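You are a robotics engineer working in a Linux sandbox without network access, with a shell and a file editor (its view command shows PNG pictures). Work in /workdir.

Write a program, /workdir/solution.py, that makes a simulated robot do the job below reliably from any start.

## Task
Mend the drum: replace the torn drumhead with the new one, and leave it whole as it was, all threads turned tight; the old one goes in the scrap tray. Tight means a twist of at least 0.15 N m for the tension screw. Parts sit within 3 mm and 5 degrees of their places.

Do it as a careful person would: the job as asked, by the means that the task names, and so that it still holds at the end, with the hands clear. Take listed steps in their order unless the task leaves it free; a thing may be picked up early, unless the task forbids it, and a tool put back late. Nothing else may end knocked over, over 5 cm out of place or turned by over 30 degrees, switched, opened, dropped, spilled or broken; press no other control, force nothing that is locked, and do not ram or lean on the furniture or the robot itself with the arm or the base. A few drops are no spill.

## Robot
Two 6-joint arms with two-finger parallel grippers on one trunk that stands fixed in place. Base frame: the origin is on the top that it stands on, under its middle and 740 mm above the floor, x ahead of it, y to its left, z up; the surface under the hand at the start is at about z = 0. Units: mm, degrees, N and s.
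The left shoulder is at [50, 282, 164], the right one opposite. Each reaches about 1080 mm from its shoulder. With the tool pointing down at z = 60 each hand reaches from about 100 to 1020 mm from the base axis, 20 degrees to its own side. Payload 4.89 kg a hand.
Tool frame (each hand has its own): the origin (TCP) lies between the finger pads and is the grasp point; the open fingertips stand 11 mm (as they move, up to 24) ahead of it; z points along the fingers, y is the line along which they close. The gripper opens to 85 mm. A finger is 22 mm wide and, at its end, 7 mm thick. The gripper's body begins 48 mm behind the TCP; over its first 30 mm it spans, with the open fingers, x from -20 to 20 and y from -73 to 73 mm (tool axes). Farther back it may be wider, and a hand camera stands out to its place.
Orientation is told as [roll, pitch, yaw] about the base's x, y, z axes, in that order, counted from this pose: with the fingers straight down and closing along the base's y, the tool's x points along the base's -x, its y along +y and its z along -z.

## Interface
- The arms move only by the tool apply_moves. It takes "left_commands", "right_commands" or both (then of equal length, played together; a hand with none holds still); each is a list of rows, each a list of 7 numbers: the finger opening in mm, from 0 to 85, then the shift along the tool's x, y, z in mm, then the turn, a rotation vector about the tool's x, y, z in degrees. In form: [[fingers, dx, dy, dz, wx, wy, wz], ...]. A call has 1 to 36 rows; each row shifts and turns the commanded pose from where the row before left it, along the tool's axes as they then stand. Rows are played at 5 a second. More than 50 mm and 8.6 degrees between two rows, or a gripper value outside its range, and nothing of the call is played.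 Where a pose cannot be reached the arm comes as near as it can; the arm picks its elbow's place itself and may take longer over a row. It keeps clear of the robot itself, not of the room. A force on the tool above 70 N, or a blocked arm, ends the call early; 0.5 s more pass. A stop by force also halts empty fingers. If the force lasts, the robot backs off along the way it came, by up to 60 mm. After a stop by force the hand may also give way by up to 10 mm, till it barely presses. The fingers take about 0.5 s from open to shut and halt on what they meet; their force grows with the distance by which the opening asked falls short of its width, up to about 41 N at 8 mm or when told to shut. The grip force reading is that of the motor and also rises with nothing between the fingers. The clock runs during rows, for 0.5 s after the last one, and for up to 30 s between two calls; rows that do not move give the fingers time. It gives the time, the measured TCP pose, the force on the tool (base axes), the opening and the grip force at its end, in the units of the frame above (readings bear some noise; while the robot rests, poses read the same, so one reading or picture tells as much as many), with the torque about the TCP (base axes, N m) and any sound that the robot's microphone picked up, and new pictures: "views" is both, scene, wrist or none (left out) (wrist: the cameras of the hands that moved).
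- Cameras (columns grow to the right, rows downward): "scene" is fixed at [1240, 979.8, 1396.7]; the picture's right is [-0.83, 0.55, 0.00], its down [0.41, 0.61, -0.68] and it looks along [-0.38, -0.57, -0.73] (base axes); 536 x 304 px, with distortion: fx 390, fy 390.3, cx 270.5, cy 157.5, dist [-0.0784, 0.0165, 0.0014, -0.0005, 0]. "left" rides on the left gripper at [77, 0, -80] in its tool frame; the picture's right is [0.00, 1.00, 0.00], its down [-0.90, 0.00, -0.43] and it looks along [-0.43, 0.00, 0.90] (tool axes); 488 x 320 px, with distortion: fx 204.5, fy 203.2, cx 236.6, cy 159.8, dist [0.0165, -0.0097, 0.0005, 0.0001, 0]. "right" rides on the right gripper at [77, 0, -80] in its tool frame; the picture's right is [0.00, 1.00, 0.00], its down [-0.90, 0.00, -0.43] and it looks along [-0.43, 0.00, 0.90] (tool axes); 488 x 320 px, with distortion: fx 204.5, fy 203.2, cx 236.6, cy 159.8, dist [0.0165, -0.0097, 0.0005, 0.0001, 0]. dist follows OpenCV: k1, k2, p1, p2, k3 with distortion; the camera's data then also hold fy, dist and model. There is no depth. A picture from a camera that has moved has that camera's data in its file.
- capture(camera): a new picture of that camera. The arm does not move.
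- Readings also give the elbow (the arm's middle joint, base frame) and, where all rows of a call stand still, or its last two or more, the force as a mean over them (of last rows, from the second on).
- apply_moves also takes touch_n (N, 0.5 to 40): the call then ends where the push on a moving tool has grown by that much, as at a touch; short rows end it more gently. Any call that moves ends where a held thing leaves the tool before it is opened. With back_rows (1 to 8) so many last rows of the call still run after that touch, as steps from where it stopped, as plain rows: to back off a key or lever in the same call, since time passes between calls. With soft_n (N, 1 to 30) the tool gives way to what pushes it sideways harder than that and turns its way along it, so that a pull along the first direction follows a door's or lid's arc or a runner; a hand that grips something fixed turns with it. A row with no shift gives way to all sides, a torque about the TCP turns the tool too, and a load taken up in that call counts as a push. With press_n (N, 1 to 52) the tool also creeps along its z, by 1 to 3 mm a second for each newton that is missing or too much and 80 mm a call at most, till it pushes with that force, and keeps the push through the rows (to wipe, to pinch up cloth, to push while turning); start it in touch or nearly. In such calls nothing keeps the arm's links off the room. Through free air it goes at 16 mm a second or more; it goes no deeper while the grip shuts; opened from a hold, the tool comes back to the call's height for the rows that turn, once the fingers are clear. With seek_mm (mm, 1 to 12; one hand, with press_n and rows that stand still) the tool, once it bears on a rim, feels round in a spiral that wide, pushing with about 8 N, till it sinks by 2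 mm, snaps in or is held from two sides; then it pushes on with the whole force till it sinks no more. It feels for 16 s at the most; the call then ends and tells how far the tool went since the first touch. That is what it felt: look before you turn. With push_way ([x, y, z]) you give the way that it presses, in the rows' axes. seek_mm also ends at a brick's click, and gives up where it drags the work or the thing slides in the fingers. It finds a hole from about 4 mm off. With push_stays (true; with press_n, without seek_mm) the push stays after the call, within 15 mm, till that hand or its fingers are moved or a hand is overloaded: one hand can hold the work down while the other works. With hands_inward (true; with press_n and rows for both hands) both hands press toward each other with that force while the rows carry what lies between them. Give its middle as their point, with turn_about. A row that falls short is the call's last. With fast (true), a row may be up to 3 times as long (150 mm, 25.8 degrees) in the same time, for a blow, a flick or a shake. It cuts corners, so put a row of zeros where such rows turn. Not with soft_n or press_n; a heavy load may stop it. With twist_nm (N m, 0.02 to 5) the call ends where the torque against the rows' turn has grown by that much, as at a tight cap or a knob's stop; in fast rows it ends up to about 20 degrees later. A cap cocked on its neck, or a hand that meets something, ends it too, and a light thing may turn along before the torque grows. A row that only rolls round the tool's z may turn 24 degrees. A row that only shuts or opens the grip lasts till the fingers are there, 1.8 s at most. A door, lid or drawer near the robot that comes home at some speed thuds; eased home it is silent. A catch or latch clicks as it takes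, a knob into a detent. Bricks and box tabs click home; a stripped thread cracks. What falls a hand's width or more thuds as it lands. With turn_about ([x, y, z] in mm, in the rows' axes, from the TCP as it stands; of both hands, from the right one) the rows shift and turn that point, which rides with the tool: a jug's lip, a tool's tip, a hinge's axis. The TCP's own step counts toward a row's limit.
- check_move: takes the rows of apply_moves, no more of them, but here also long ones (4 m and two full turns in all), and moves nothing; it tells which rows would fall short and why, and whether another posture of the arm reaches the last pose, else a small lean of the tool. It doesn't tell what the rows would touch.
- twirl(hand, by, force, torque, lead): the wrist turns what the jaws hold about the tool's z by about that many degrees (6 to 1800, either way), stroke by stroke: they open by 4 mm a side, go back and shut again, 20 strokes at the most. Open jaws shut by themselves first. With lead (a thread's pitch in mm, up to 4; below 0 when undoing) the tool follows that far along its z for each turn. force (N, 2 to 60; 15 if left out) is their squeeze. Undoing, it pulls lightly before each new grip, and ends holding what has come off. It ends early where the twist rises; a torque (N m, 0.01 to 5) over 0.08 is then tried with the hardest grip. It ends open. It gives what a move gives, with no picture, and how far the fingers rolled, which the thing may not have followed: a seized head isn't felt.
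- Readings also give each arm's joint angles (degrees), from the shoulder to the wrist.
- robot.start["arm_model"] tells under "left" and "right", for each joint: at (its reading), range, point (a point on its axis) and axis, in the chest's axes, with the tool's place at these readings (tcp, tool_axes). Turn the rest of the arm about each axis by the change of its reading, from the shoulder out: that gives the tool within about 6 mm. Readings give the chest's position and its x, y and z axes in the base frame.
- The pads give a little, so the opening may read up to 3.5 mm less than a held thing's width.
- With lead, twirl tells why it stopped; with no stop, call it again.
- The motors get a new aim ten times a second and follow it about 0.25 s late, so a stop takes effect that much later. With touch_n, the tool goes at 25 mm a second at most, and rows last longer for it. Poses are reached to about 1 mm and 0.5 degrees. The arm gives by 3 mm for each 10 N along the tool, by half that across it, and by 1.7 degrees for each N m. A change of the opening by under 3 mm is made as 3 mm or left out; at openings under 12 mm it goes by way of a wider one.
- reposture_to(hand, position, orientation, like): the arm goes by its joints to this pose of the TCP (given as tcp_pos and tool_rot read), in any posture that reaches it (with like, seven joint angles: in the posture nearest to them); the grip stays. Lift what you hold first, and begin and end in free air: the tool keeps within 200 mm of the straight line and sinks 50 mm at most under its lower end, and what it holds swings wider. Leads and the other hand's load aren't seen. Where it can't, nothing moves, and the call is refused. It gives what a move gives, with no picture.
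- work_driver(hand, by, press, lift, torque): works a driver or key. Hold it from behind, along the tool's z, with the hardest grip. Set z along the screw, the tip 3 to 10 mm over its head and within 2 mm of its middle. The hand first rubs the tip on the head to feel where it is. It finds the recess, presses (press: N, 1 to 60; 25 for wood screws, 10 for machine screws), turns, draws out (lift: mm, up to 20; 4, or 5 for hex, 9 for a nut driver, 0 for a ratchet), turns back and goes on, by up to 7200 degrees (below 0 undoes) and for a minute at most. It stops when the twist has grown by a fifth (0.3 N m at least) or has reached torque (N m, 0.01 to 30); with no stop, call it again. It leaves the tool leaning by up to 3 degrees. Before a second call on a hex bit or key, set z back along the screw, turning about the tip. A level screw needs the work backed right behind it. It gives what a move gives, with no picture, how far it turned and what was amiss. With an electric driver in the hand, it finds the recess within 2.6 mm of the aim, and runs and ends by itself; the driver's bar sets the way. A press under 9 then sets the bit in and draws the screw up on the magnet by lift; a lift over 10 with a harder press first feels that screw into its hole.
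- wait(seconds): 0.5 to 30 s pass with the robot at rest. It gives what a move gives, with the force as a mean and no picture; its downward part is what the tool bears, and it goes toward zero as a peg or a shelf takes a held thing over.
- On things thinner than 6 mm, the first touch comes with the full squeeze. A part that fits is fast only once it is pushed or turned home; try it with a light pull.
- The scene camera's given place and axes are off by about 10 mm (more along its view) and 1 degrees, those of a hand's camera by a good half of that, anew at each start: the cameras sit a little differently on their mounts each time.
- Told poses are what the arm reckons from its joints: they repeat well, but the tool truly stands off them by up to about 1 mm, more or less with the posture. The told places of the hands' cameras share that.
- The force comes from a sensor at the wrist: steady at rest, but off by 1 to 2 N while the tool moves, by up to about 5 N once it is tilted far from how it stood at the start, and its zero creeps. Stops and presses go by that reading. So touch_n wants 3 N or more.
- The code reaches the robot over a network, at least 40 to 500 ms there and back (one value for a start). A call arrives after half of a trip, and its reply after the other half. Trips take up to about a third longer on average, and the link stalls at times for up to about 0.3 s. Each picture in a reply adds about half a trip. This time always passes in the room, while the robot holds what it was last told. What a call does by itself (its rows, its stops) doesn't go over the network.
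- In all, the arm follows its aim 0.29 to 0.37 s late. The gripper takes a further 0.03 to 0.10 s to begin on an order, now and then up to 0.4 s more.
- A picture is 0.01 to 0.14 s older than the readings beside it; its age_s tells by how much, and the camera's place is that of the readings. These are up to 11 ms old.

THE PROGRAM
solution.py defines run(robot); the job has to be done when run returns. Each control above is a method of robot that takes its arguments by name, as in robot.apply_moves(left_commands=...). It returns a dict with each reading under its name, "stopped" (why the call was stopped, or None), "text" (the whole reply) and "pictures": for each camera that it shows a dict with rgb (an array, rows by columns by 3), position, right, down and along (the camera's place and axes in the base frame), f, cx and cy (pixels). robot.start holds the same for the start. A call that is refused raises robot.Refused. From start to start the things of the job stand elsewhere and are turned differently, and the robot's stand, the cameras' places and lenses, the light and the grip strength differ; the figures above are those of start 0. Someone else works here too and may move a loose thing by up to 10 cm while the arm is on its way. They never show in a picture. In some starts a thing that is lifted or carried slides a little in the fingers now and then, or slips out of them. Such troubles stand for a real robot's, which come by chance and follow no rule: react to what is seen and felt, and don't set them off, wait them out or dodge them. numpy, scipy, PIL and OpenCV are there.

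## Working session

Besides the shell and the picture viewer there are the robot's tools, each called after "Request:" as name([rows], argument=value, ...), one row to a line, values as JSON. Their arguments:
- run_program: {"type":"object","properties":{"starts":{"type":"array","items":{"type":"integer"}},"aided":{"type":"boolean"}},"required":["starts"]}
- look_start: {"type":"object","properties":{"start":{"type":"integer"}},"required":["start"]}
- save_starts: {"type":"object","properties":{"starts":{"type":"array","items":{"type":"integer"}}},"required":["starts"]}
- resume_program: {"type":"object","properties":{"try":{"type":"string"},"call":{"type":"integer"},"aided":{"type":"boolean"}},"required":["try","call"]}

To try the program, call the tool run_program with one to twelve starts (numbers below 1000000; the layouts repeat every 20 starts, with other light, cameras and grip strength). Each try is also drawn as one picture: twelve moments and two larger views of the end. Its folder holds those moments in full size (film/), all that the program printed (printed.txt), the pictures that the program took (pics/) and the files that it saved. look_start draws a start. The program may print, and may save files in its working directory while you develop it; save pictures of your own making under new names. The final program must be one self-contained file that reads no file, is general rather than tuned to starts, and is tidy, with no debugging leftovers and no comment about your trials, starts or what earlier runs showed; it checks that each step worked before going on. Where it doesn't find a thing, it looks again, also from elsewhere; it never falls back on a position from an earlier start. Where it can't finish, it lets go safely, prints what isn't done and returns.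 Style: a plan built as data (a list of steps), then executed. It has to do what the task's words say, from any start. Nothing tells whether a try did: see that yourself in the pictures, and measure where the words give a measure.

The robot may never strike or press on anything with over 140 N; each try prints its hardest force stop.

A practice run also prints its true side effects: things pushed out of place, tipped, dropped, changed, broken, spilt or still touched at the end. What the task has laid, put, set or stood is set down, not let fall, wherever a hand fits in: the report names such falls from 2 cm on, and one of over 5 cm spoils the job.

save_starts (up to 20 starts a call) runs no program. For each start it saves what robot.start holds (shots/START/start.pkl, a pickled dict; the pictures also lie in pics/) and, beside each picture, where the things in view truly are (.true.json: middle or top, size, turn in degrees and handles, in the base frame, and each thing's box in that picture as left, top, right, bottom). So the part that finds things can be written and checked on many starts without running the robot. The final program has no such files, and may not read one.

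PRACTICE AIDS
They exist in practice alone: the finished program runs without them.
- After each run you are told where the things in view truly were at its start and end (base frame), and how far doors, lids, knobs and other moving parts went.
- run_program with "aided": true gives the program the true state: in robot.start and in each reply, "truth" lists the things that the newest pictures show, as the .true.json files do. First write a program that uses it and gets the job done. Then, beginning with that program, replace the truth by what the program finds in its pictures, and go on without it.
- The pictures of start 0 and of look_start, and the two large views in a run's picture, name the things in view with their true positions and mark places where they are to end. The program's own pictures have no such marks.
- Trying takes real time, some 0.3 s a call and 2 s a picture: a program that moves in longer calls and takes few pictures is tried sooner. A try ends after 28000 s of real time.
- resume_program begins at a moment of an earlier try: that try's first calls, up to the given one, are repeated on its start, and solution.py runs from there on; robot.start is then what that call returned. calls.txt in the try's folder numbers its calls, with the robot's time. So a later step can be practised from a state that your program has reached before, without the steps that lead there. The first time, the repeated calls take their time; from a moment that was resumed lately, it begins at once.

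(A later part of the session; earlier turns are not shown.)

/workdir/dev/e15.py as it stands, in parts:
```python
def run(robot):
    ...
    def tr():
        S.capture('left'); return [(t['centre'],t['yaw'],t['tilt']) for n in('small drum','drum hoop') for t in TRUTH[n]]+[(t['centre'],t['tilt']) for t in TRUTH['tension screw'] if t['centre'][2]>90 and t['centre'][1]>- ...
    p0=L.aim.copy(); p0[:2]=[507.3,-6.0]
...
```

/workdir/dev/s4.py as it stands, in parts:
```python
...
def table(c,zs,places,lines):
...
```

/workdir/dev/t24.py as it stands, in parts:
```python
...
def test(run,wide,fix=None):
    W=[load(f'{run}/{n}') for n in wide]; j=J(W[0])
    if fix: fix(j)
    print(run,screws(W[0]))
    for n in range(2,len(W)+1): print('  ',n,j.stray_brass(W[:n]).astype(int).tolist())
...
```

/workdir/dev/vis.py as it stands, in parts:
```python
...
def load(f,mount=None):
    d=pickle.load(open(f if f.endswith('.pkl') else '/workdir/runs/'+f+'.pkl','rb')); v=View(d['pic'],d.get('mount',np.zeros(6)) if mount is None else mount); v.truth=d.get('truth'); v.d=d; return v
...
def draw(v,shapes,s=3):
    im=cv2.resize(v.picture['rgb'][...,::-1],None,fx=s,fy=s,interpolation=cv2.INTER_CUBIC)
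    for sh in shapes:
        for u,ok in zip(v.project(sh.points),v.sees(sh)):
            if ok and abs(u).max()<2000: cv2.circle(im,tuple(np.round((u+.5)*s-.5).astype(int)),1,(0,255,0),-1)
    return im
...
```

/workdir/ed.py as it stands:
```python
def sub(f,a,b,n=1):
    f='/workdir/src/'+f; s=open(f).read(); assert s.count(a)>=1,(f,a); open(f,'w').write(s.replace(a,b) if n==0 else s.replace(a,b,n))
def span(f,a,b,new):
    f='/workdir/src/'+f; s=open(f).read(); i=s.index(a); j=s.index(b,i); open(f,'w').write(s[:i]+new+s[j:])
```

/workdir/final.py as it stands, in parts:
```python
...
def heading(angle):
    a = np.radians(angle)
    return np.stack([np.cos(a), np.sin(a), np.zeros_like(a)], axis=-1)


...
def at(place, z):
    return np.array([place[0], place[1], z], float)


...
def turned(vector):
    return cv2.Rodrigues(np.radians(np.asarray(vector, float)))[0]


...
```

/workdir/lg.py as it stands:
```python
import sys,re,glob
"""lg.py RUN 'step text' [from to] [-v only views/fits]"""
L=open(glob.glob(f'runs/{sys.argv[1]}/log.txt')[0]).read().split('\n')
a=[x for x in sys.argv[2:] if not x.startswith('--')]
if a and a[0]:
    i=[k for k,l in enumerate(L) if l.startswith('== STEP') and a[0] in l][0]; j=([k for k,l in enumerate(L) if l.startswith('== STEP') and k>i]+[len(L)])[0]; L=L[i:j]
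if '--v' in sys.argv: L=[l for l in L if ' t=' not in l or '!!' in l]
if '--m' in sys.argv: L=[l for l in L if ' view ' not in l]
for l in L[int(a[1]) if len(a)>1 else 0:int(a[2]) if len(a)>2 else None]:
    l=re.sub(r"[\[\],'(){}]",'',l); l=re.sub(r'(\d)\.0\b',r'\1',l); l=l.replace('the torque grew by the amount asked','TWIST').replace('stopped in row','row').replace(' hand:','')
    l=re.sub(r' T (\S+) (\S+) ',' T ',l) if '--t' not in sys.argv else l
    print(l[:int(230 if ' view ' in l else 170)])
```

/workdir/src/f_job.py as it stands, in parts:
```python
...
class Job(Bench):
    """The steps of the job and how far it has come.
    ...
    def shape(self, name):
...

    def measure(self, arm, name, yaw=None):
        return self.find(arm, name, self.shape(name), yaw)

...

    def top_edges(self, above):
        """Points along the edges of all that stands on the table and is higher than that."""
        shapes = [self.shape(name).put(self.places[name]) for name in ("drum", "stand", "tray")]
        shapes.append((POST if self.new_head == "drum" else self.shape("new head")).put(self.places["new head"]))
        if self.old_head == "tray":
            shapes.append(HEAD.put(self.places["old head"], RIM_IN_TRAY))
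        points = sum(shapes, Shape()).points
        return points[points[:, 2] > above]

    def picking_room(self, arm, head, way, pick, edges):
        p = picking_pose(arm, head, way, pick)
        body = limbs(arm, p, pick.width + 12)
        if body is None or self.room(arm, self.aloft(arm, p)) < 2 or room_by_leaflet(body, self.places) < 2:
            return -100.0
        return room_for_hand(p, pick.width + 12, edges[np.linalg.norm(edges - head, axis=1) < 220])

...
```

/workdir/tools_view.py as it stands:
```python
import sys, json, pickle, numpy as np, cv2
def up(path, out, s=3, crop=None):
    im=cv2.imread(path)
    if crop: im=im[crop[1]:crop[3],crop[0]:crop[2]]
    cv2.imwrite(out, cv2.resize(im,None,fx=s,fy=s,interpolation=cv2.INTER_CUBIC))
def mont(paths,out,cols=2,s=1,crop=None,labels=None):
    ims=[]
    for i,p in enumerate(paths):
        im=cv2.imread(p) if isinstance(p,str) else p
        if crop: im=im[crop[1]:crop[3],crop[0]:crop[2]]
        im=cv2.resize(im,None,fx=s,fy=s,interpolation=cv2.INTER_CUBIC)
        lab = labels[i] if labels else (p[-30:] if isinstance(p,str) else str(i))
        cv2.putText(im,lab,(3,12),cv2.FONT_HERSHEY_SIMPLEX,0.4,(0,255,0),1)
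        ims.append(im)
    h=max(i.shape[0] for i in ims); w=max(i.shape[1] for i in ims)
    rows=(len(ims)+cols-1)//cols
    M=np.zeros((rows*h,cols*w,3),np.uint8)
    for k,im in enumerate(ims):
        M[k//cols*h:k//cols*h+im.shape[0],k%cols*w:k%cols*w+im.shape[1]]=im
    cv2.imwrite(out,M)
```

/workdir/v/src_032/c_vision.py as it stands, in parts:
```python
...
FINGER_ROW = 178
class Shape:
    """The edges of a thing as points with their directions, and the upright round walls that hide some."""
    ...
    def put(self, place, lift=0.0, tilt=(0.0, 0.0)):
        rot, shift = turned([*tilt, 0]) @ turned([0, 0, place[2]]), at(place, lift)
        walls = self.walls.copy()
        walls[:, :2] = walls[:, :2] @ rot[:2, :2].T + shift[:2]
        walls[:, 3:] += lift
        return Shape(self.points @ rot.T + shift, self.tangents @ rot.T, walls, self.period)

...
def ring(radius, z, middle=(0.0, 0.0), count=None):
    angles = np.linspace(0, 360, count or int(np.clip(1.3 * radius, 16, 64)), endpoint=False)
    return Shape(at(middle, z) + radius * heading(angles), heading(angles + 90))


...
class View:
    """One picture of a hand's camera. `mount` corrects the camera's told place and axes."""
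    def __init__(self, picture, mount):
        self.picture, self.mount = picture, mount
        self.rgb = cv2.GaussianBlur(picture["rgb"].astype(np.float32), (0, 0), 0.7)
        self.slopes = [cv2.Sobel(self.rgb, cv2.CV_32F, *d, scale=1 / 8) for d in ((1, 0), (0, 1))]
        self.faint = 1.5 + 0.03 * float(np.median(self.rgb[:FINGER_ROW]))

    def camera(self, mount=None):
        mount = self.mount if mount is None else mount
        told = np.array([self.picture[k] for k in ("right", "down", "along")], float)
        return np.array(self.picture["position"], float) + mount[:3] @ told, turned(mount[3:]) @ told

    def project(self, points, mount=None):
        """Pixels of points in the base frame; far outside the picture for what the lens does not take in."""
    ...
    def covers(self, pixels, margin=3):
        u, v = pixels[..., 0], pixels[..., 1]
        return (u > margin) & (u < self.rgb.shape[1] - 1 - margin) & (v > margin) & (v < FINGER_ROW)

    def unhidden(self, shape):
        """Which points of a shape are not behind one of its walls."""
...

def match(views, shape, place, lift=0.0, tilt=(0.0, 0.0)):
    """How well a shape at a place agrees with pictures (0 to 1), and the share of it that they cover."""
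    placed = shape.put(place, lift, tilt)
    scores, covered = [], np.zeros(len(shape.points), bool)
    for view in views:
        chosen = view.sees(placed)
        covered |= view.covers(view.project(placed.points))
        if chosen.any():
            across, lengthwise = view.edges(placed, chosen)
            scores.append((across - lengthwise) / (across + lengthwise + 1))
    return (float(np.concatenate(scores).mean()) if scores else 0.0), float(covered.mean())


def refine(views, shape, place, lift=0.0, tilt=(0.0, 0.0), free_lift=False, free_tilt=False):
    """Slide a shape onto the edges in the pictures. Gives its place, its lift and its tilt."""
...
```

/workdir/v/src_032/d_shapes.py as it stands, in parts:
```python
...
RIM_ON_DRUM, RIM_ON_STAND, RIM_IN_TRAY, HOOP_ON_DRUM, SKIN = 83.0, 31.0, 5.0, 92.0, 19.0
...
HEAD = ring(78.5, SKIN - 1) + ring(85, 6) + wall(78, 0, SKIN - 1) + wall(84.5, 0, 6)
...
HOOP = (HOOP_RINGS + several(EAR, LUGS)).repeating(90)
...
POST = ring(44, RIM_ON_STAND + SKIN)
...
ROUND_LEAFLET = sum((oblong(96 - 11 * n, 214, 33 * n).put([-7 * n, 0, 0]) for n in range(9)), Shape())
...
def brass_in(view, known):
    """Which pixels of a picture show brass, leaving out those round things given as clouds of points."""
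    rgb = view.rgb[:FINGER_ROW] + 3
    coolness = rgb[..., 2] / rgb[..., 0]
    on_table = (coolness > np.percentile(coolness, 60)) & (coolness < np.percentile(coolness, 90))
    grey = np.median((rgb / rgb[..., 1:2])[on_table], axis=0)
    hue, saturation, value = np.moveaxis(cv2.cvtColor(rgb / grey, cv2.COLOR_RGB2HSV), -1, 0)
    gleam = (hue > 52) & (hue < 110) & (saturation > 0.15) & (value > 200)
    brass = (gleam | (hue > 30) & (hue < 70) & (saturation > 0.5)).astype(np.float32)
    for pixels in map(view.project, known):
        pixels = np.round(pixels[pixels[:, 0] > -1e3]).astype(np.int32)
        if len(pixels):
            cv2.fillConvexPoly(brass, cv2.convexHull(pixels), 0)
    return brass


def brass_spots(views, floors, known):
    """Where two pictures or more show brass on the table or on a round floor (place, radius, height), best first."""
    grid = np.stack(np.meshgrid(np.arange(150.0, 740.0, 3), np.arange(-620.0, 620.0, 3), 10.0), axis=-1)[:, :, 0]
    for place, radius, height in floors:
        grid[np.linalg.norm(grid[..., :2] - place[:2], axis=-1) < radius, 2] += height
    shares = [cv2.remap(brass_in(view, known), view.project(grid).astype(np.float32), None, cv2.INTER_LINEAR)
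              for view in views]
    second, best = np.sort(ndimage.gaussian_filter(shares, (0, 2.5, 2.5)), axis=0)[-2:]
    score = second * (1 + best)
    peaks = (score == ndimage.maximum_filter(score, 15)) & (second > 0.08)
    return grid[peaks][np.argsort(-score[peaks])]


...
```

```bash
cd /workdir; python lg.py 032_start106 'lay the hoop' | cut -c1-200 | head -40; echo; python lg.py 032_start102 'put the hoop back' | cut -c1-200 | head -64
```

```text
== STEP lay the hoop aside call 231 
#232 t=539.9 l 247.6 253.7 259 0.3 -0.4 -78.2 F 0.9 -0.3 -0.3 T 0.02 o 38.2 0.1 
#233 view v0233l drum 503 -87 50 57 0 new 433 -343 40 79 0 hoop 503 -87 102 57 0 crew 530 91 41 -69 1 crew 483 81 41 -124 0 crew 577 101 41 -62 0 crew 436 71 41 -69 2 tor 503 -87 92 57 0 tray 470 249 
#234 t=543.2 l 510.2 -117.3 283 -0.4 0.3 -78.2 F 0.6 0.2 0.4 T -0.01 o 38.2 0 
#235 view v0235l drum 503 -87 50 57 0 new 433 -343 40 79 0 hoop 503 -87 102 57 0 crew 530 91 41 -69 1 crew 483 81 41 -124 0 crew 577 101 41 -62 0 crew 436 71 41 -69 2 tor 503 -87 92 57 0 tand 506 86 2
   fit 150 0.65 1 503.4 -85.7 12.2 was 503 -85.8 12
#236 t=545.9 l 572.6 -128.9 230 -0.1 -0.1 -122.5 F 0.7 0.2 0.3 T 0.01 o 24.8 0.1 
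#237 t=550.8 l 572.8 -129.4 127.2 -0.1 -0.1 -122.9 F 1.1 0.3 0.5 T 0.01 o 24.8 0 touch_n: 5
#238 t=551.7 l 572.4 -130.9 127.4 0 -0.1 -122.9 F 1.2 0.6 0.1 T 0.02 o 24.8 0.1 
#239 t=552.6 l 572 -129.9 127.5 0.2 0.4 -122.4 F 0.7 -0.5 0.1 T 0.01 o 24.8 0 
#240 t=553.5 l 571.8 -130 127.4 0 -0.1 -122.9 F 0.9 0.1 0.1 T 0 o 24.8 0 
#241 t=554.8 l 572.6 -129.5 127.6 0 -0.1 -122.8 F 0.64 -0.09 0.32 T 0.06 o 4.7 47.2 
#242 t=556.7 l 572.8 -130 157.9 0.2 -0.1 -122.9 F 0.9 0.4 -2.3 T -0.01 o 4.7 47.4 
#243 t=558.2 l 508.4 -41 229.8 0.2 -0.2 -122.8 F 1 0.2 0.5 T 0.01 o 0 40.2  !! row 5 left the held thing left the tool
!! TROUBLE Troublewhat the left hand held has left its fingers
#244 t=559.5 l 508.4 -40.9 229.8 0.1 -0.2 -122.8 F 0.88 -0.16 0.43 T 0 o 14 0.1 
#245 t=560.4 l 508.4 -41 229.8 0.1 -0.2 -122.8 F 0.91 -0.09 0.47 T -0.01 o 14 0.1 
#246 t=561.3 r 341.1 -288.7 399.8 0 0.1 0.1 F -0.03 0.28 -0.49 T -0.04 o 38.2 0 
#247 t=563 l 432.9 -6.5 340 0.3 -0.1 -122.8 F 0.8 0.3 -0.2 T 0.02 o 14 0.1 
#248 view v0248l drum 503 -87 50 57 0 new 433 -343 40 79 0 hoop 571 -132 71 60 50 crew 530 91 41 -69 1 crew 483 81 41 -124 0 crew 577 101 41 -62 0 crew 436 71 41 -69 2 tor 502 -87 92 61 0 tand 506 86 
#249 t=568.4 l 481 -88.6 299.6 0 0 -156.8 F 0.5 0.2 0.4 T 0.01 o 14 0.2 
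#250 view v0250l drum 503 -87 50 57 0 new 433 -343 40 79 0 hoop 571 -132 71 60 50 crew 530 91 41 -69 1 crew 483 81 41 -124 0 crew 577 101 41 -62 0 crew 436 71 41 -69 2 tor 502 -87 92 61 0 tand 506 86 
#251 t=572.4 l 525.5 -94.1 299.7 0.1 0.1 -36.5 F 0.3 0.4 0 T -0.02 o 14 0.1 
#252 view v0252l drum 503 -87 50 57 0 new 433 -343 40 79 0 hoop 571 -132 71 60 50 crew 530 91 41 -69 1 crew 483 81 41 -124 0 crew 577 101 41 -62 0 crew 436 71 41 -69 2 tor 502 -87 92 61 0 tand 506 86 
#253 t=576.5 l 508.4 -52.8 299.9 0 0.1 83 F 0.9 0.2 0.2 T 0.01 o 14 0 
#254 view v0254l drum 503 -87 50 57 0 new 433 -343 40 79 0 hoop 571 -132 71 60 50 crew 530 91 41 -69 1 crew 483 81 41 -124 0 crew 577 101 41 -62 0 crew 436 71 41 -69 2 tor 502 -87 92 61 0 tand 506 86 
#255 t=587 l 445.5 1.5 438.3 0 0.1 173 F 0.8 -0.2 0.2 T 0.01 o 14 0 
#256 view v0256l drum 503 -87 50 57 0 new 433 -343 40 79 0 hoop 571 -132 71 60 50 crew 530 91 41 -69 1 crew 483 81 41 -124 0 crew 577 101 41 -62 0 crew 436 71 41 -69 2 tor 502 -87 92 61 0 tand 506 86 
#257 t=592.9 l 481.7 -95.2 299.2 -0.1 -0.1 -157.1 F 0.4 0.3 0.3 T 0 o 14 0 
#258 view v0258l drum 503 -87 50 57 0 new 433 -343 40 79 0 hoop 571 -132 71 60 50 crew 530 91 41 -69 1 crew 483 81 41 -124 0 crew 577 101 41 -62 0 crew 436 71 41 -69 2 tor 502 -87 92 61 0 tand 506 86 
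#259 t=597 l 526.2 -101.1 299.1 0.1 0.1 -36.8 F 0.4 0.2 0.3 T -0.01 o 14 0.1 
#260 view v0260l drum 503 -87 50 57 0 new 433 -343 40 79 0 hoop 571 -132 71 60 50 crew 530 91 41 -69 1 crew 483 81 41 -124 0 crew 577 101 41 -62 0 crew 436 71 41 -69 2 tor 502 -87 92 61 0 tand 506 86 
#261 t=601.1 l 508.3 -59.6 299.5 -0.1 0 83 F 0.9 -0.1 -0.2 T 0.02 o 14 0.1 
#262 view v0262l drum 503 -87 50 57 0 new 433 -343 40 79 0 hoop 571 -132 71 60 50 crew 530 91 41 -69 1 crew 483 81 41 -124 0 crew 577 101 41 -62 0 crew 436 71 41 -69 2 tor 502 -87 92 61 0 tand 506 86 
#263 t=608.9 l 440.7 9.3 440.4 -0.1 -0.1 -97.4 F 0.7 0 0.1 T 0.02 o 14 0.1 
#264 view v0264l drum 503 -87 50 57 0 new 433 -343 40 79 0 hoop 571 -132 71 60 50 crew 530 91 41 -69 1 crew 483 81 41 -124 0 crew 577 101 41 -62 0 crew 436 71 41 -69 2 tor 502 -87 92 61 0 tand 506 86 
#265 t=615.3 l 479.6 -87 300.2 -0.4 -0.2 -156.7 F 0.4 0.8 0.4 T 0.01 o 14 0.1 
#266 view v0266l drum 503 -87 50 57 0 new 433 -343 40 79 0 hoop 571 -132 71 60 50 crew 530 91 41 -69 1 crew 483 81 41 -124 0 crew 577 101 41 -62 0 crew 436 71 41 -69 2 tor 502 -87 92 61 0 tand 506 86 
#267 t=619.4 l 524.2 -92.2 299.6 -0.2 -0.1 -36.5 F 0 0.5 0.4 T 0.02 o 14 0 
#268 view v0268l drum 503 -87 50 57 0 new 433 -343 40 79 0 hoop 571 -132 71 60 50 crew 530 91 41 -69 1 crew 483 81 41 -124 0 crew 577 101 41 -62 0 crew 436 71 41 -69 2 tor 502 -87 92 61 0 tand 506 86 

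== STEP put the hoop back call 299 
#300 t=773.8 r 339.6 -288 399.3 0.3 0 -0.1 F 0.5 1.3 -0.5 T -0.02 o 22.3 0 
#301 t=777.5 l 617.6 -106.6 270.8 0.3 0 0.1 F 0 -0.7 0.4 T 0.01 o 22 0.1 
#302 view v0302l drum 583 -107 50 89 0 new 583 -108 92 110 0 hoop 245 270 10 89 0 crew 487 86 41 -21 1 crew 443 67 41 -21 0 crew 531 106 41 -21 1 crew 399 47 41 -28 2 tor 477 273 14 90 0 tand 465 77 2
   fit 150 0.68 1 582.4 -107 44.2 was 583.8 -106.8 44.2
#303 t=782.6 l 271.3 271 229.3 0.2 -0.1 0.1 F 0.2 -1 0.8 T 0.01 o 22 0 
#304 view v0304l drum 583 -107 50 89 0 new 583 -108 92 110 0 hoop 245 270 10 89 0 crew 487 86 41 -21 1 crew 443 67 41 -21 0 crew 531 106 41 -21 1 crew 399 47 41 -28 2 tor 477 273 14 90 0 tray 475 269 
   fit 150 0.69 1 245.6 270.9 43.6 was 245 271 43.7
#305 t=787.5 l 327.3 269.2 229.4 -0.1 0.4 88.6 F -0.2 -1.2 0.5 T 0.01 o 24.8 0 
#306 t=796.1 l 327.6 269 36.1 0 -0.3 88.6 F 0.4 -0.9 1 T 0.02 o 24.8 0.1 touch_n: 5
#307 t=797.2 l 327.5 268.6 34.9 0 -0.3 88.6 F 0.6 -0.4 0.7 T 0 o 24.8 0.1 
#308 t=798.3 l 327.3 269 36.1 0 0.4 88.7 F 0.6 -0.8 0.8 T 0 o 24.8 0 
#309 t=799.4 l 327.3 268.8 35 0 0.4 88.6 F 0 -0.5 0.8 T 0.01 o 24.8 0 
#310 t=800.9 l 327.2 268.6 35 0 -0.3 88.7 F 0.05 -0.58 1.3 T 0.01 o 4.9 44.7 
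#311 t=803 l 328.2 269.2 65.5 -0.1 0 88.7 F 0.1 -0.9 -1.5 T -0.01 o 4.9 45.4 
#312 t=804.8 l 342.8 252.1 229.3 0.1 -0.1 88.7 F -0.2 -0.8 0.7 T 0 o 0 38.6  !! row 5 left the held thing left the tool
!! TROUBLE Troublewhat the left hand held has left its fingers
#313 t=806.3 l 343 251.7 229.3 0.1 0 88.6 F 0.12 -0.8 0.61 T 0.01 o 14 0.1 
#314 t=807.4 l 343 251.7 229.4 0.1 0 88.6 F 0.09 -0.77 0.6 T 0.01 o 14 0.1 
#315 t=808.5 r 339.7 -288 399.3 0.2 0 -0.1 F 0.26 1.23 -0.3 T -0.03 o 22.3 0 
#316 t=810.4 l 261 265.7 340.1 -0.1 0.1 88.6 F 0.3 -0.9 0.1 T -0.01 o 14 0.1 
#317 view v0317l drum 583 -107 50 89 0 new 583 -108 92 110 0 hoop 284 269 10 89 0 crew 487 86 41 -21 1 crew 443 67 41 -21 0 crew 531 106 41 -21 1 crew 399 47 41 -28 2 tor 477 273 14 90 0 tray 475 269 
#318 t=820.1 l 270.8 249.5 231.5 0.1 -0.3 -123.9 F 0.1 -0.7 0.4 T 0 o 14 0.1 
#319 view v0319l drum 583 -107 50 89 0 new 583 -108 92 110 0 hoop 284 269 10 89 0 crew 487 86 41 -21 1 crew 443 67 41 -21 0 crew 531 106 41 -21 1 crew 399 47 41 -28 2 tor 477 273 14 90 0 tray 475 269 
#320 t=824.6 l 310.2 269.8 231.4 -0.1 0 -3.6 F 0.3 -0.6 0.6 T 0.01 o 14 0 
#321 view v0321l drum 583 -107 50 89 0 new 583 -108 92 110 0 hoop 284 269 10 89 0 crew 487 86 41 -21 1 crew 443 67 41 -21 0 crew 531 106 41 -21 1 crew 399 47 41 -28 2 tor 477 273 14 90 0 tray 475 269 
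#322 t=829.1 l 273 294 231.1 -0.1 0.1 116.3 F 0.5 -1.6 1 T 0 o 14 0.1 
#323 view v0323l drum 583 -107 50 89 0 new 583 -108 92 110 0 hoop 284 269 10 89 0 crew 487 86 41 -21 1 crew 443 67 41 -21 0 crew 531 106 41 -21 1 crew 399 47 41 -28 2 tor 477 273 14 90 0 tray 475 269 
#324 t=835.2 l 566.2 -78.3 270.2 0 -0.1 116.1 F -0.2 -0.4 0.3 T 0 o 14 0.2 
#325 view v0325l drum 583 -107 50 89 0 new 583 -108 92 110 0 hoop 284 269 10 89 0 crew 487 86 41 -21 1 crew 443 67 41 -21 0 crew 531 106 41 -21 1 crew 399 47 41 -28 2 tor 477 273 14 90 0 tand 465 77 2
   fit 150 0.66 0.97 583.2 -107.5 44.7 was 582.4 -107 44.2
#326 t=840.1 l 272.3 293.5 229.9 -0.1 0 116.1 F 0.1 -1.1 0.1 T 0 o 14 0 
#327 view v0327l drum 583 -107 50 89 0 new 583 -108 92 110 0 hoop 284 269 10 89 0 crew 487 86 41 -21 1 crew 443 67 41 -21 0 crew 531 106 41 -21 1 crew 399 47 41 -28 2 tor 477 273 14 90 0 tray 475 269 
   fit 150 0.75 1 283.9 269.8 43.8 was 284 269.9 43.7
#328 t=843.9 l 364.5 268.2 230.1 0.1 0.1 88.8 F 0.4 -0.9 0.5 T 0.01 o 24.8 0.1 
#329 t=853.4 l 366.9 268.5 35.1 -0.1 -0.2 88.8 F -0.1 -0.7 0.4 T 0 o 24.8 0.1 touch_n: 5
#330 t=854.6 l 365.3 268.5 35.6 0.2 0 88.8 F 0 -0.9 0.1 T 0.01 o 24.8 0 
#331 t=860.7 l 365.5 268.5 35.8 0.2 0.1 88.9 F 0.99 -0.58 1.11 T 0.03 o 8.8 47.5 
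!! TROUBLE Troublethe hoop is not between the fingers
#332 t=862.2 l 365.5 268.5 35.8 0.2 0.1 88.9 F 0.25 -0.74 0.38 T -0.01 o 23.2 0 
#333 t=864.9 l 364.8 268.4 199.5 0.1 0.1 88.9 F 0 -0.4 0 T 0 o 23.2 0.1 
#334 t=866 r 339.7 -287.8 399.3 0.2 0 -0.1 F 0.26 1.15 -0.1 T -0.03 o 22.3 0 
#335 t=869.5 l 581.8 -76.3 269.9 0 -0.1 88.8 F 0.3 -0.6 0.6 T 0 o 23.2 0.1 
#336 view v0336l drum 583 -107 50 89 0 new 583 -108 92 110 0 hoop 282 270 10 88 0 crew 487 86 41 -21 1 crew 443 67 41 -21 0 crew 531 106 41 -21 1 crew 399 47 41 -28 2 tor 470 272 14 89 0 tand 465 77 2
   fit 150 0.65 1 582.6 -107.6 43.5 was 583.2 -107.5 44.7
#337 t=873.8 l 284.9 295.8 229.2 -0.1 0.1 88.9 F 0.4 -1 -0.1 T 0 o 23.2 0.1 
#338 view v0338l drum 583 -107 50 89 0 new 583 -108 92 110 0 hoop 282 270 10 88 0 crew 487 86 41 -21 1 crew 443 67 41 -21 0 crew 531 106 41 -21 1 crew 399 47 41 -28 2 tor 470 272 14 89 0 tray 468 268 
   fit 150 0.75 1 281.4 270.5 43.3 was 283.9 269.8 43.8
#339 t=876 l 363.2 268.3 229.6 0.2 -0.1 88.3 F -0.3 -1.2 0.5 T 0.01 o 25.9 0.1 
#340 t=884.7 l 364.2 268.2 35.5 0 0 88.4 F 0.2 -0.6 0.6 T 0.02 o 25.9 0 touch_n: 5
#341 t=885.8 l 364.2 268.2 35.6 0 0 88.4 F 0.6 -0.9 0.5 T 0.01 o 25.9 0.1 
#342 t=886.9 l 362.4 268.3 35.7 0 0 87.9 F 0.6 -0.8 0.8 T 0.01 o 25.9 0 
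#343 t=887.9 l 363.7 268 35.4 0 0 88.4 F -0.1 -0.6 0.6 T 0.01 o 25.9 0.1 
#344 t=894 l 363.9 268.1 35.5 0 0 88.4 F 0.36 -0.78 0.85 T 0.03 o 8.8 47.4 
!! TROUBLE Troublethe hoop is not between the fingers
#345 t=895.5 l 363.9 268.1 35.5 0 0 88.4 F 0.18 -0.81 0.44 T 0 o 23.2 0.1 
#346 t=898.2 l 362.8 267.9 200.1 0 0 88.4 F 0 -1 0 T 0 o 23.2 0.1 
#347 t=899.3 r 339.7 -287.8 399.3 0.2 0 -0.1 F 0.17 1.1 -0.22 T -0.04 o 22.3 0 
#348 t=903.6 l 581.8 -74.8 271.2 -0.2 0 88.4 F 0.1 -0.5 0.8 T -0.01 o 23.2 0 
#349 view v0349l drum 583 -107 50 89 0 new 583 -108 92 110 0 hoop 280 271 10 88 0 crew 487 86 41 -21 1 crew 443 67 41 -21 0 crew 531 106 41 -21 1 crew 399 47 41 -28 2 tor 468 271 14 88 0 tand 465 77 2
   fit 150 0.67 1 582.9 -107.3 44.2 was 582.6 -107.6 43.5
#350 t=908.5 l 281.2 297.2 230.8 -0.2 -0.1 88.4 F 0 -0.8 0.7 T 0 o 23.2 0.1 
#351 view v0351l drum 583 -107 50 89 0 new 583 -108 92 110 0 hoop 280 271 10 88 0 crew 487 86 41 -21 1 crew 443 67 41 -21 0 crew 531 106 41 -21 1 crew 399 47 41 -28 2 tor 468 271 14 88 0 tray 467 267 
   fit 150 0.76 1 279.8 271.1 43.3 was 281.4 270.5 43.3
```

```bash
cd /workdir/dev && cat > t29.py <<'EOF'
from vis import *
import os
for d in sorted(glob.glob('/workdir/runs/'+sys.argv[1]+'*')):
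    last={}; out=[]
    for f in sorted(glob.glob(d+'/v0*.pkl')):
        D=pickle.load(open(f,'rb'))
        for t in D['truth'] or []:
            if t['name'] in('drum leaflet','scrap tray','drumhead stand','screw stand') and 'centre' in t:
                c=np.array(t['centre'][:2]); n=t['name']
                if n in last and np.linalg.norm(c-last[n][0])>2.5: out.append((n,last[n][1],os.path.basename(f)[:-4],D['step'],(c-last[n][0]).tolist()))
                if n not in last or np.linalg.norm(c-last[n][0])>2.5: last[n]=[c,None]
                last[n][1]=os.path.basename(f)[:-4]
    print(d[-8:],out)
ims=[load('032_start106/'+n).picture['rgb'][:200,:,::-1] for n in('v0248l','v0250l','v0256l','v0264l')]+[load('032_start102/'+n).picture['rgb'][:200,:,::-1] for n in('v0317l','v0321l')]
cv2.imwrite('/tmp/a.png',cv2.resize(np.vstack([np.hstack(ims[i:i+2]) for i in(0,2,4)]),None,fx=1.5,fy=1.5))
EOF
python t29.py 032; cd ..; python lg.py 032_start110 'lay the hoop' | cut -c1-160 | grep -v "view\|fit" | head -14;  grep -A3 "left its fingers" runs/032_start110/log.txt | head -1; grep "view" runs/032_start110/log.txt | grep -o "v0[0-9]*[lr]\|'hoop', [^)]*" | paste - - | sed -n 28,40p
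```

```text
start100 []
start101 []
start102 [('scrap tray', 'v0327l', 'v0336l', 'put the hoop back', [-7.0, -1.0]), ('scrap tray', 'v0351l', 'v0362l', 'put the hoop back', [-3.0, -1.0])]
start103 [('screw stand', 'v0419l', 'v0428l', 'put in screw 4', [-3.0, 1.0])]
start104 [('screw stand', 'v0365l', 'v0373l', 'put in screw 3', [3.0, -1.0])]
start105 []
start106 []
start107 []
start108 [('screw stand', 'v0315l', 'v0321l', 'put in screw 1', [3.0, 0.0])]
start109 [('drum leaflet', 'v0249r', 'v0262l', 'put the torn head in the scrap tray', [14.0, -4.0])]
start110 [('drum leaflet', 'v0252r', 'v0269l', 'put the torn head in the scrap tray', [8.0, -2.0])]
start111 []
== STEP lay the hoop aside call 231 
#232 t=517.4 l 340 326.8 400 0.3 -0.1 0 F 0.1 -0.4 -0.3 T -0.01 o 38.1 0.1 
#233 t=520.1 r 610 -435.6 259.8 0.1 0.2 0 F -0.2 -0.2 0.4 T -0.03 o 38.4 0.1 
#235 t=523 r 612.6 -44.4 283.7 0 0.1 0 F -0.4 0.2 0.5 T -0.01 o 38.4 0 
#237 t=527.1 r 658 -27.9 228.6 0.2 0.2 102.3 F -0.1 0 0.4 T 0 o 25.3 0 
#238 t=531.8 r 658.1 -27.8 127.2 0.2 0.2 102.1 F -0.1 -0.2 0.7 T 0 o 25.3 0.1 touch_n: 5
#239 t=532.6 r 658.2 -27.1 127.3 -0.1 -0.3 102.1 F -0.1 0.2 0.7 T -0.02 o 25.3 0 
#240 t=533.9 r 658.3 -27.2 127.3 -0.1 -0.3 102.2 F -0.11 -0.24 0.79 T 0.05 o 4.8 47.3 
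#241 t=535.6 r 658.2 -26.9 157.3 -0.1 -0.3 102.1 F 0.1 0.4 0.3 T -0.02 o 0 37  !! row 6 right the held thing left the tool
!! TROUBLE Troublewhat the right hand held has left its fingers
#242 t=536.4 l 339.8 326.9 399.9 0.3 -0.1 0 F 0.1 -0.37 -0.4 T -0.01 o 38.1 0.1 
#243 t=537.7 r 658.3 -26.8 157.2 -0.1 -0.3 102.1 F 0.04 0.18 0.33 T -0.02 o 14.1 0 
#244 t=538.9 r 658.2 -27.1 200.5 -0.1 -0.3 102.1 F -0.1 0 0.5 T -0.02 o 14.1 0 
#245 t=540.6 r 575 -32.1 341 0 -0.1 102.1 F 0.7 -0.1 0.1 T -0.01 o 14.1 0.1 
!! TROUBLE Trouble('what the right hand held has left its fingers')
v0248r	'hoop', [579.0, -44.0, 102.0], 101.0, 0
v0250r	'hoop', [579.0, -44.0, 102.0], 101.0, 0
v0252r	'hoop', [579.0, -44.0, 102.0], 101.0, 0
v0254r	'hoop', [579.0, -44.0, 102.0], 101.0, 0
v0266r	'hoop', [591.0, -465.0, 10.0], 101.0, 0
v0269l	'hoop', [591.0, -465.0, 10.0], 101.0, 0
v0272r	'hoop', [591.0, -465.0, 10.0], 101.0, 0
v0291l	'hoop', [591.0, -465.0, 10.0], 101.0, 0
v0294r	'hoop', [591.0, -465.0, 10.0], 101.0, 0
v0296r	'hoop', [591.0, -465.0, 10.0], 101.0, 0
v0311r	'hoop', [591.0, -465.0, 10.0], 101.0, 0
v0317r	'hoop', [591.0, -465.0, 10.0], 101.0, 0
v0319r	'hoop', [591.0, -465.0, 10.0], 101.0, 0
```

View /tmp/a.png

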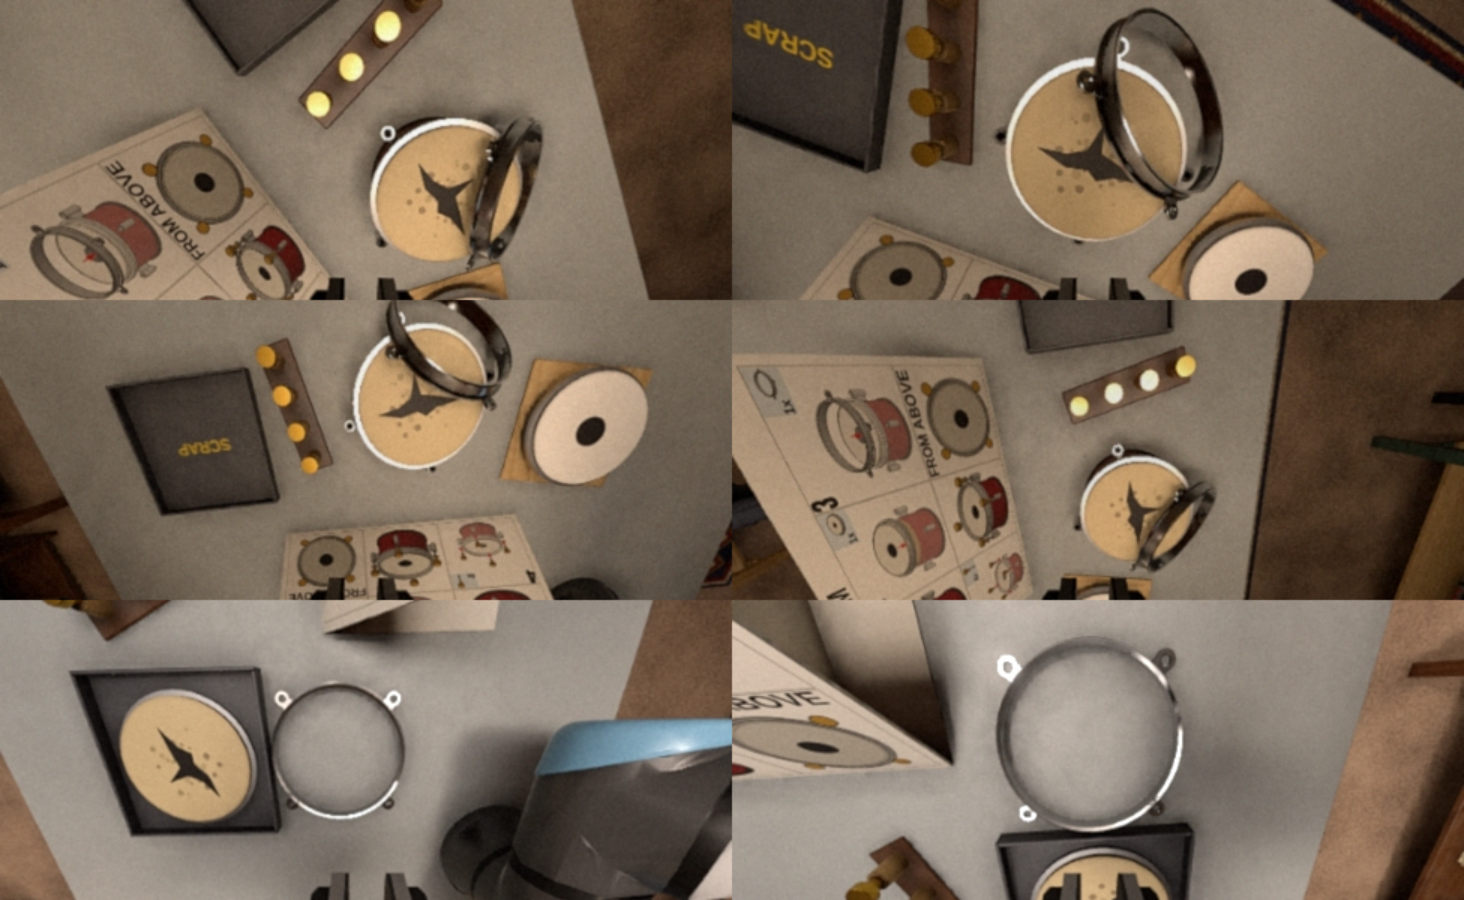

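```bash
cd /workdir && cat > /tmp/e5.py <<'EOF'
import sys; sys.path.insert(0,'/workdir')
from ed import *
sub('c_vision.py','''        self.faint = 1.5 + 0.03 * float(np.median(self.rgb[:FINGER_ROW]))
''','''        self.faint = 1.5 + 0.03 * float(np.median(self.rgb[:FINGER_ROW]))
        self.blind = np.zeros(self.rgb.shape[:2], np.uint8)
''')
sub('c_vision.py','''        return (u > margin) & (u < self.rgb.shape[1] - 1 - margin) & (v > margin) & (v < FINGER_ROW)
''','''        inside = (u > margin) & (u < self.rgb.shape[1] - 1 - margin) & (v > margin) & (v < FINGER_ROW)
        return inside & (self.blind[(inside * v + 0.5).astype(int), (inside * u + 0.5).astype(int)] == 0)

    def outline(self, clouds):
        """Which pixels lie within the outline of one of some clouds of points."""
        mask = np.zeros_like(self.blind)
        for pixels in map(self.project, clouds):
            pixels = np.round(pixels[pixels[:, 0] > -1e3]).astype(np.int32)
            if len(pixels):
                cv2.fillConvexPoly(mask, cv2.convexHull(pixels), 1)
        return mask

    def without(self, shape, clouds):
        """This picture, blind to the edges of a shape and to all within some clouds of points."""
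        view = View(self.picture, self.mount)
        ends = np.stack([self.project(shape.points + by * shape.tangents) for by in (-5, 5)], axis=1)
        ends = np.round(ends[self.unhidden(shape) & (ends > -1e3).all(axis=(1, 2))]).astype(np.int32)
        view.blind = cv2.polylines(self.outline(clouds), list(ends), False, 1, 3)
        view.slopes = [slope * (view.blind == 0)[..., None] for slope in self.slopes]
        return view
''')
sub('c_vision.py','''def match(views, shape, place''','''def edge_forms(view, points):
    """For each point of the room a matrix F: a line through it in the direction t runs along an edge by t F t."""
    gx, gy = view.slopes
    weight = 1 / ((gx * gx + gy * gy).mean(2) + view.faint**2)
    pixels = view.project(points).astype(np.float32).reshape(len(points), -1, 2)
    cosine, sine = (cv2.remap(cv2.GaussianBlur(field.mean(2) * weight, (0, 0), 1.5), pixels, None, cv2.INTER_LINEAR)
                    * view.covers(pixels) for field in (gy * gy - gx * gx, -2 * gx * gy))
    position, rot = view.camera()
    local = (points.reshape(len(points), -1, 3) - position) @ rot.T
    right, down = (rot[i] - local[..., i:i + 1] / local[..., 2:] * rot[2] for i in range(2))
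    form = (np.einsum("ab,abi,abj->ijab", cosine, right, right) - np.einsum("ab,abi,abj->ijab", cosine, down, down)
            + 2 * np.einsum("ab,abi,abj->ijab", sine, right, down))
    return form.reshape(3, 3, *points.shape[:-1])


def lying_guesses(views, rings, near, count=5):
    """The ways (place, lift, tilt) in which large rings fit several pictures best, at any height and tilt."""
    cell, pad, size = 6.0, 16, (55, 55, 22)
    corner = at(near, 0) - cell * (np.array([size[0] // 2, size[1] // 2, 0]) + pad)
    grid = corner + cell * np.stack(np.indices(np.add(size, 2 * pad)), axis=-1)
    forms = sum(edge_forms(view, grid) for view in views).astype(np.float32)
    forms[..., :pad - 1] = -np.eye(3)[..., None, None, None]
    upper = np.triu_indices(3)
    forms = (forms + forms.swapaxes(0, 1) * (1 - np.eye(3, dtype=np.float32))[..., None, None, None])[upper]
    tilts = [slope * heading(way)[:2] for slope in range(0, 73, 9)
             for way in np.linspace(0, 360, 1 + int(36 * np.sin(np.radians(slope))), endpoint=False)]
    found = []
    for tilt in tilts:
        spun, score = rings.put([0, 0, 0], 0, tilt), np.zeros(size, np.float32)
        for (i, j, k), tangent in zip(np.round(spun.points / cell).astype(int) + pad, spun.tangents):
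            for weight, form in zip(np.outer(tangent, tangent)[upper].tolist(), forms):
                score += weight * form[i:i + size[0], j:j + size[1], k:k + size[2]]
        found.append((score.max(), grid[tuple(np.add(np.unravel_index(score.argmax(), size), pad))], tilt))
    found.sort(key=lambda guess: -guess[0])
    return [(at(point, 0), point[2], tilt) for _, point, tilt in found[:count]]


def match(views, shape, place''')
span('d_shapes.py','''    brass = (gleam | (hue''','\n\n\ndef brass_spots','''    brass = gleam | (hue > 30) & (hue < 70) & (saturation > 0.5)
    return (brass & (view.outline(known)[:FINGER_ROW] == 0)).astype(np.float32)''')
span('f_job.py','    def top_edges','    def picking_room','''    def top_edges(self, above):
        """Points along the edges of all that stands on the table and is higher than that."""
        points = self.scene().points
        return points[points[:, 2] > above]

''')
sub('f_job.py','''    def measure(self, arm, name, yaw=None):''','''    def scene(self):
        """The edges of all that is known to stand on the table."""
        shapes = [self.shape(name).put(self.places[name]) for name in ("drum", "stand", "tray")]
        shapes.append((self.shape("new head") if self.new_head == "stand" else POST).put(self.places["new head"]))
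        if self.old_head == "tray":
            shapes.append(HEAD.put(self.places["old head"], RIM_IN_TRAY))
        if self.hoop == "table":
            shapes.append(HOOP.put(self.places["hoop"]))
        return sum(shapes, Shape())

    def measure(self, arm, name, yaw=None):''')
EOF
python /tmp/e5.py && cat > dev/t30.py <<'EOF'
from vis import *
import os
def J(v):
    j=Job(Rb); j.__dict__.update(v.d['state']); return j
RINGS=ring(82,0,count=20)+ring(82,21,count=20).put([0,0,9])
BAND=ring(84.3,21)+ring(80,21)+ring(84.3,0)+ring(80,0)
ims=[]
for run,ns in (('032_start106',('v0248l','v0256l','v0264l')),('032_start102',('v0317l','v0319l','v0321l','v0323l')),('032_start110',('v0248r','v0250r','v0252r'))):
    V=[load(f'{run}/{n}') for n in ns]; j=J(V[0]); j.hoop='astray'
    B=[v.without(j.scene(),[ROUND_LEAFLET.put(j.places['leaflet']).points]) for v in V]
    print(run,[(t['centre'],t['yaw'],t['tilt']) for t in V[0].truth if t['name']=='drum hoop'],j.places['hoop'])
    t=time.time(); G=lying_guesses(B,RINGS,j.places['hoop']); print(time.time()-t)
    best=(0,)
    for g in G:
        r=refine(B,BAND,*g,True,True); m=match(B,BAND,*r)
        print('  ',g[0][:2],g[1],g[2],'->',r[0][:2],round(r[1],1),r[2],round(np.linalg.norm(r[2])),np.round(m,2),'centre',at(r[0],r[1])+turned([*r[2],0])@[0,0,10.5])
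        best=max(best,(m[0],r),key=lambda x:x[0])
    print(time.time()-t)
    ims.append(np.hstack([draw(v,[BAND.put(*best[1])],2)[:360,150:830] for v in B[:3]]))
cv2.imwrite('/tmp/a.png',np.vstack(ims))
EOF
cd dev && python t30.py
```

```text
032_start106 [([571.0, -132.0, 71.0], 60.0, 50)] [439.5    3.3   12.01]
2.385322332382202
   [ 565.5 -116.7] 18.0 [-9.   15.59] -> [ 567.52 -118.2 ] 16.9 [-6.86 18.12] 19 [0.27 0.95] centre [ 570.78 -116.97   26.85]
   [ 559.5 -110.7] 30.0 [-16.27  21.55] -> [ 561.83 -110.93] 23.6 [-17.12  21.64] 28 [0.24 0.91] centre [ 565.64 -107.91   32.86]
   [ 553.5 -128.7] 54.0 [15.96 42.08] -> [ 554.08 -125.86] 63.2 [21.62 36.44] 42 [0.41 0.84] centre [ 560.17 -129.47   70.92]
   [ 589.5 -146.7] 96.0 [-9.  0.] -> [ 581.83 -140.61] 109.7 [ -3.7  -11.11] 12 [0.25 0.94] centre [ 579.81 -139.94  120.03]
   [ 589.5 -146.7] 102.0 [-18.   0.] -> [ 583.32 -146.95] 101.3 [-12.35  -8.8 ] 15 [0.26 0.94] centre [ 581.73 -144.72  111.46]
3.721952199935913
032_start102 [([284.0, 269.0, 10.0], 89.0, 0)] [260.78 254.01  43.57]
2.3524675369262695
   [284.78 272.01] 6.0 [9. 0.] -> [283.36 270.37] 8.9 [13.93 -2.84] 14 [0.65 1.  ] centre [282.85 267.84  19.12]
   [284.78 272.01] 6.0 [ 4.5  -7.79] -> [284.19 270.34] 0.8 [ 1.18 -0.64] 1 [0.66 1.  ] centre [284.08 270.12  11.29]
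   [284.78 272.01] 6.0 [4.5  7.79] -> [286.14 269.46] 8.9 [ 9.82 -4.14] 11 [0.61 1.  ] centre [285.39 267.67  19.24]
   [284.78 272.01] 0.0 [0. 0.] -> [285.2  269.19] 9.1 [11.48 -8.78] 14 [0.64 1.  ] centre [283.61 267.11  19.3 ]
   [284.78 272.01] 6.0 [-4.5  -7.79] -> [285.51 270.61] 6.4 [  3.3  -10.54] 11 [0.64 1.  ] centre [283.59 270.01  16.75]
4.263140678405762
032_start110 [([579.0, -44.0, 102.0], 101.0, 0)] [578.14 -43.85 -33.39]
2.2340497970581055
   [584.14 -37.85] 78.0 [ 4.5  -7.79] -> [582.61 -40.11] 80.8 [ 6.88 -8.83] 11 [0.49 0.66] centre [581.   -41.36  91.14]
   [584.14 -37.85] 84.0 [0. 0.] -> [583.15 -38.68] 85.6 [ 1.59 -2.51] 3 [0.48 0.63] centre [582.69 -38.98  96.12]
   [578.14 -43.85] 108.0 [ -0. -18.] -> [579.27 -44.67] 98.8 [ -1.11 -12.91] 13 [0.59 0.71] centre [576.92 -44.47 109.03]
   [584.14 -43.85] 90.0 [9. 0.] -> [583.71 -43.77] 89.2 [10.03  0.06] 10 [0.53 0.61] centre [583.73 -45.6   99.52]
   [584.14 -43.85] 96.0 [-9.  0.] -> [582.44 -42.8 ] 97.7 [-10.64  -0.29] 11 [0.61 0.66] centre [582.39 -40.87 108.04]
3.367704391479492
```

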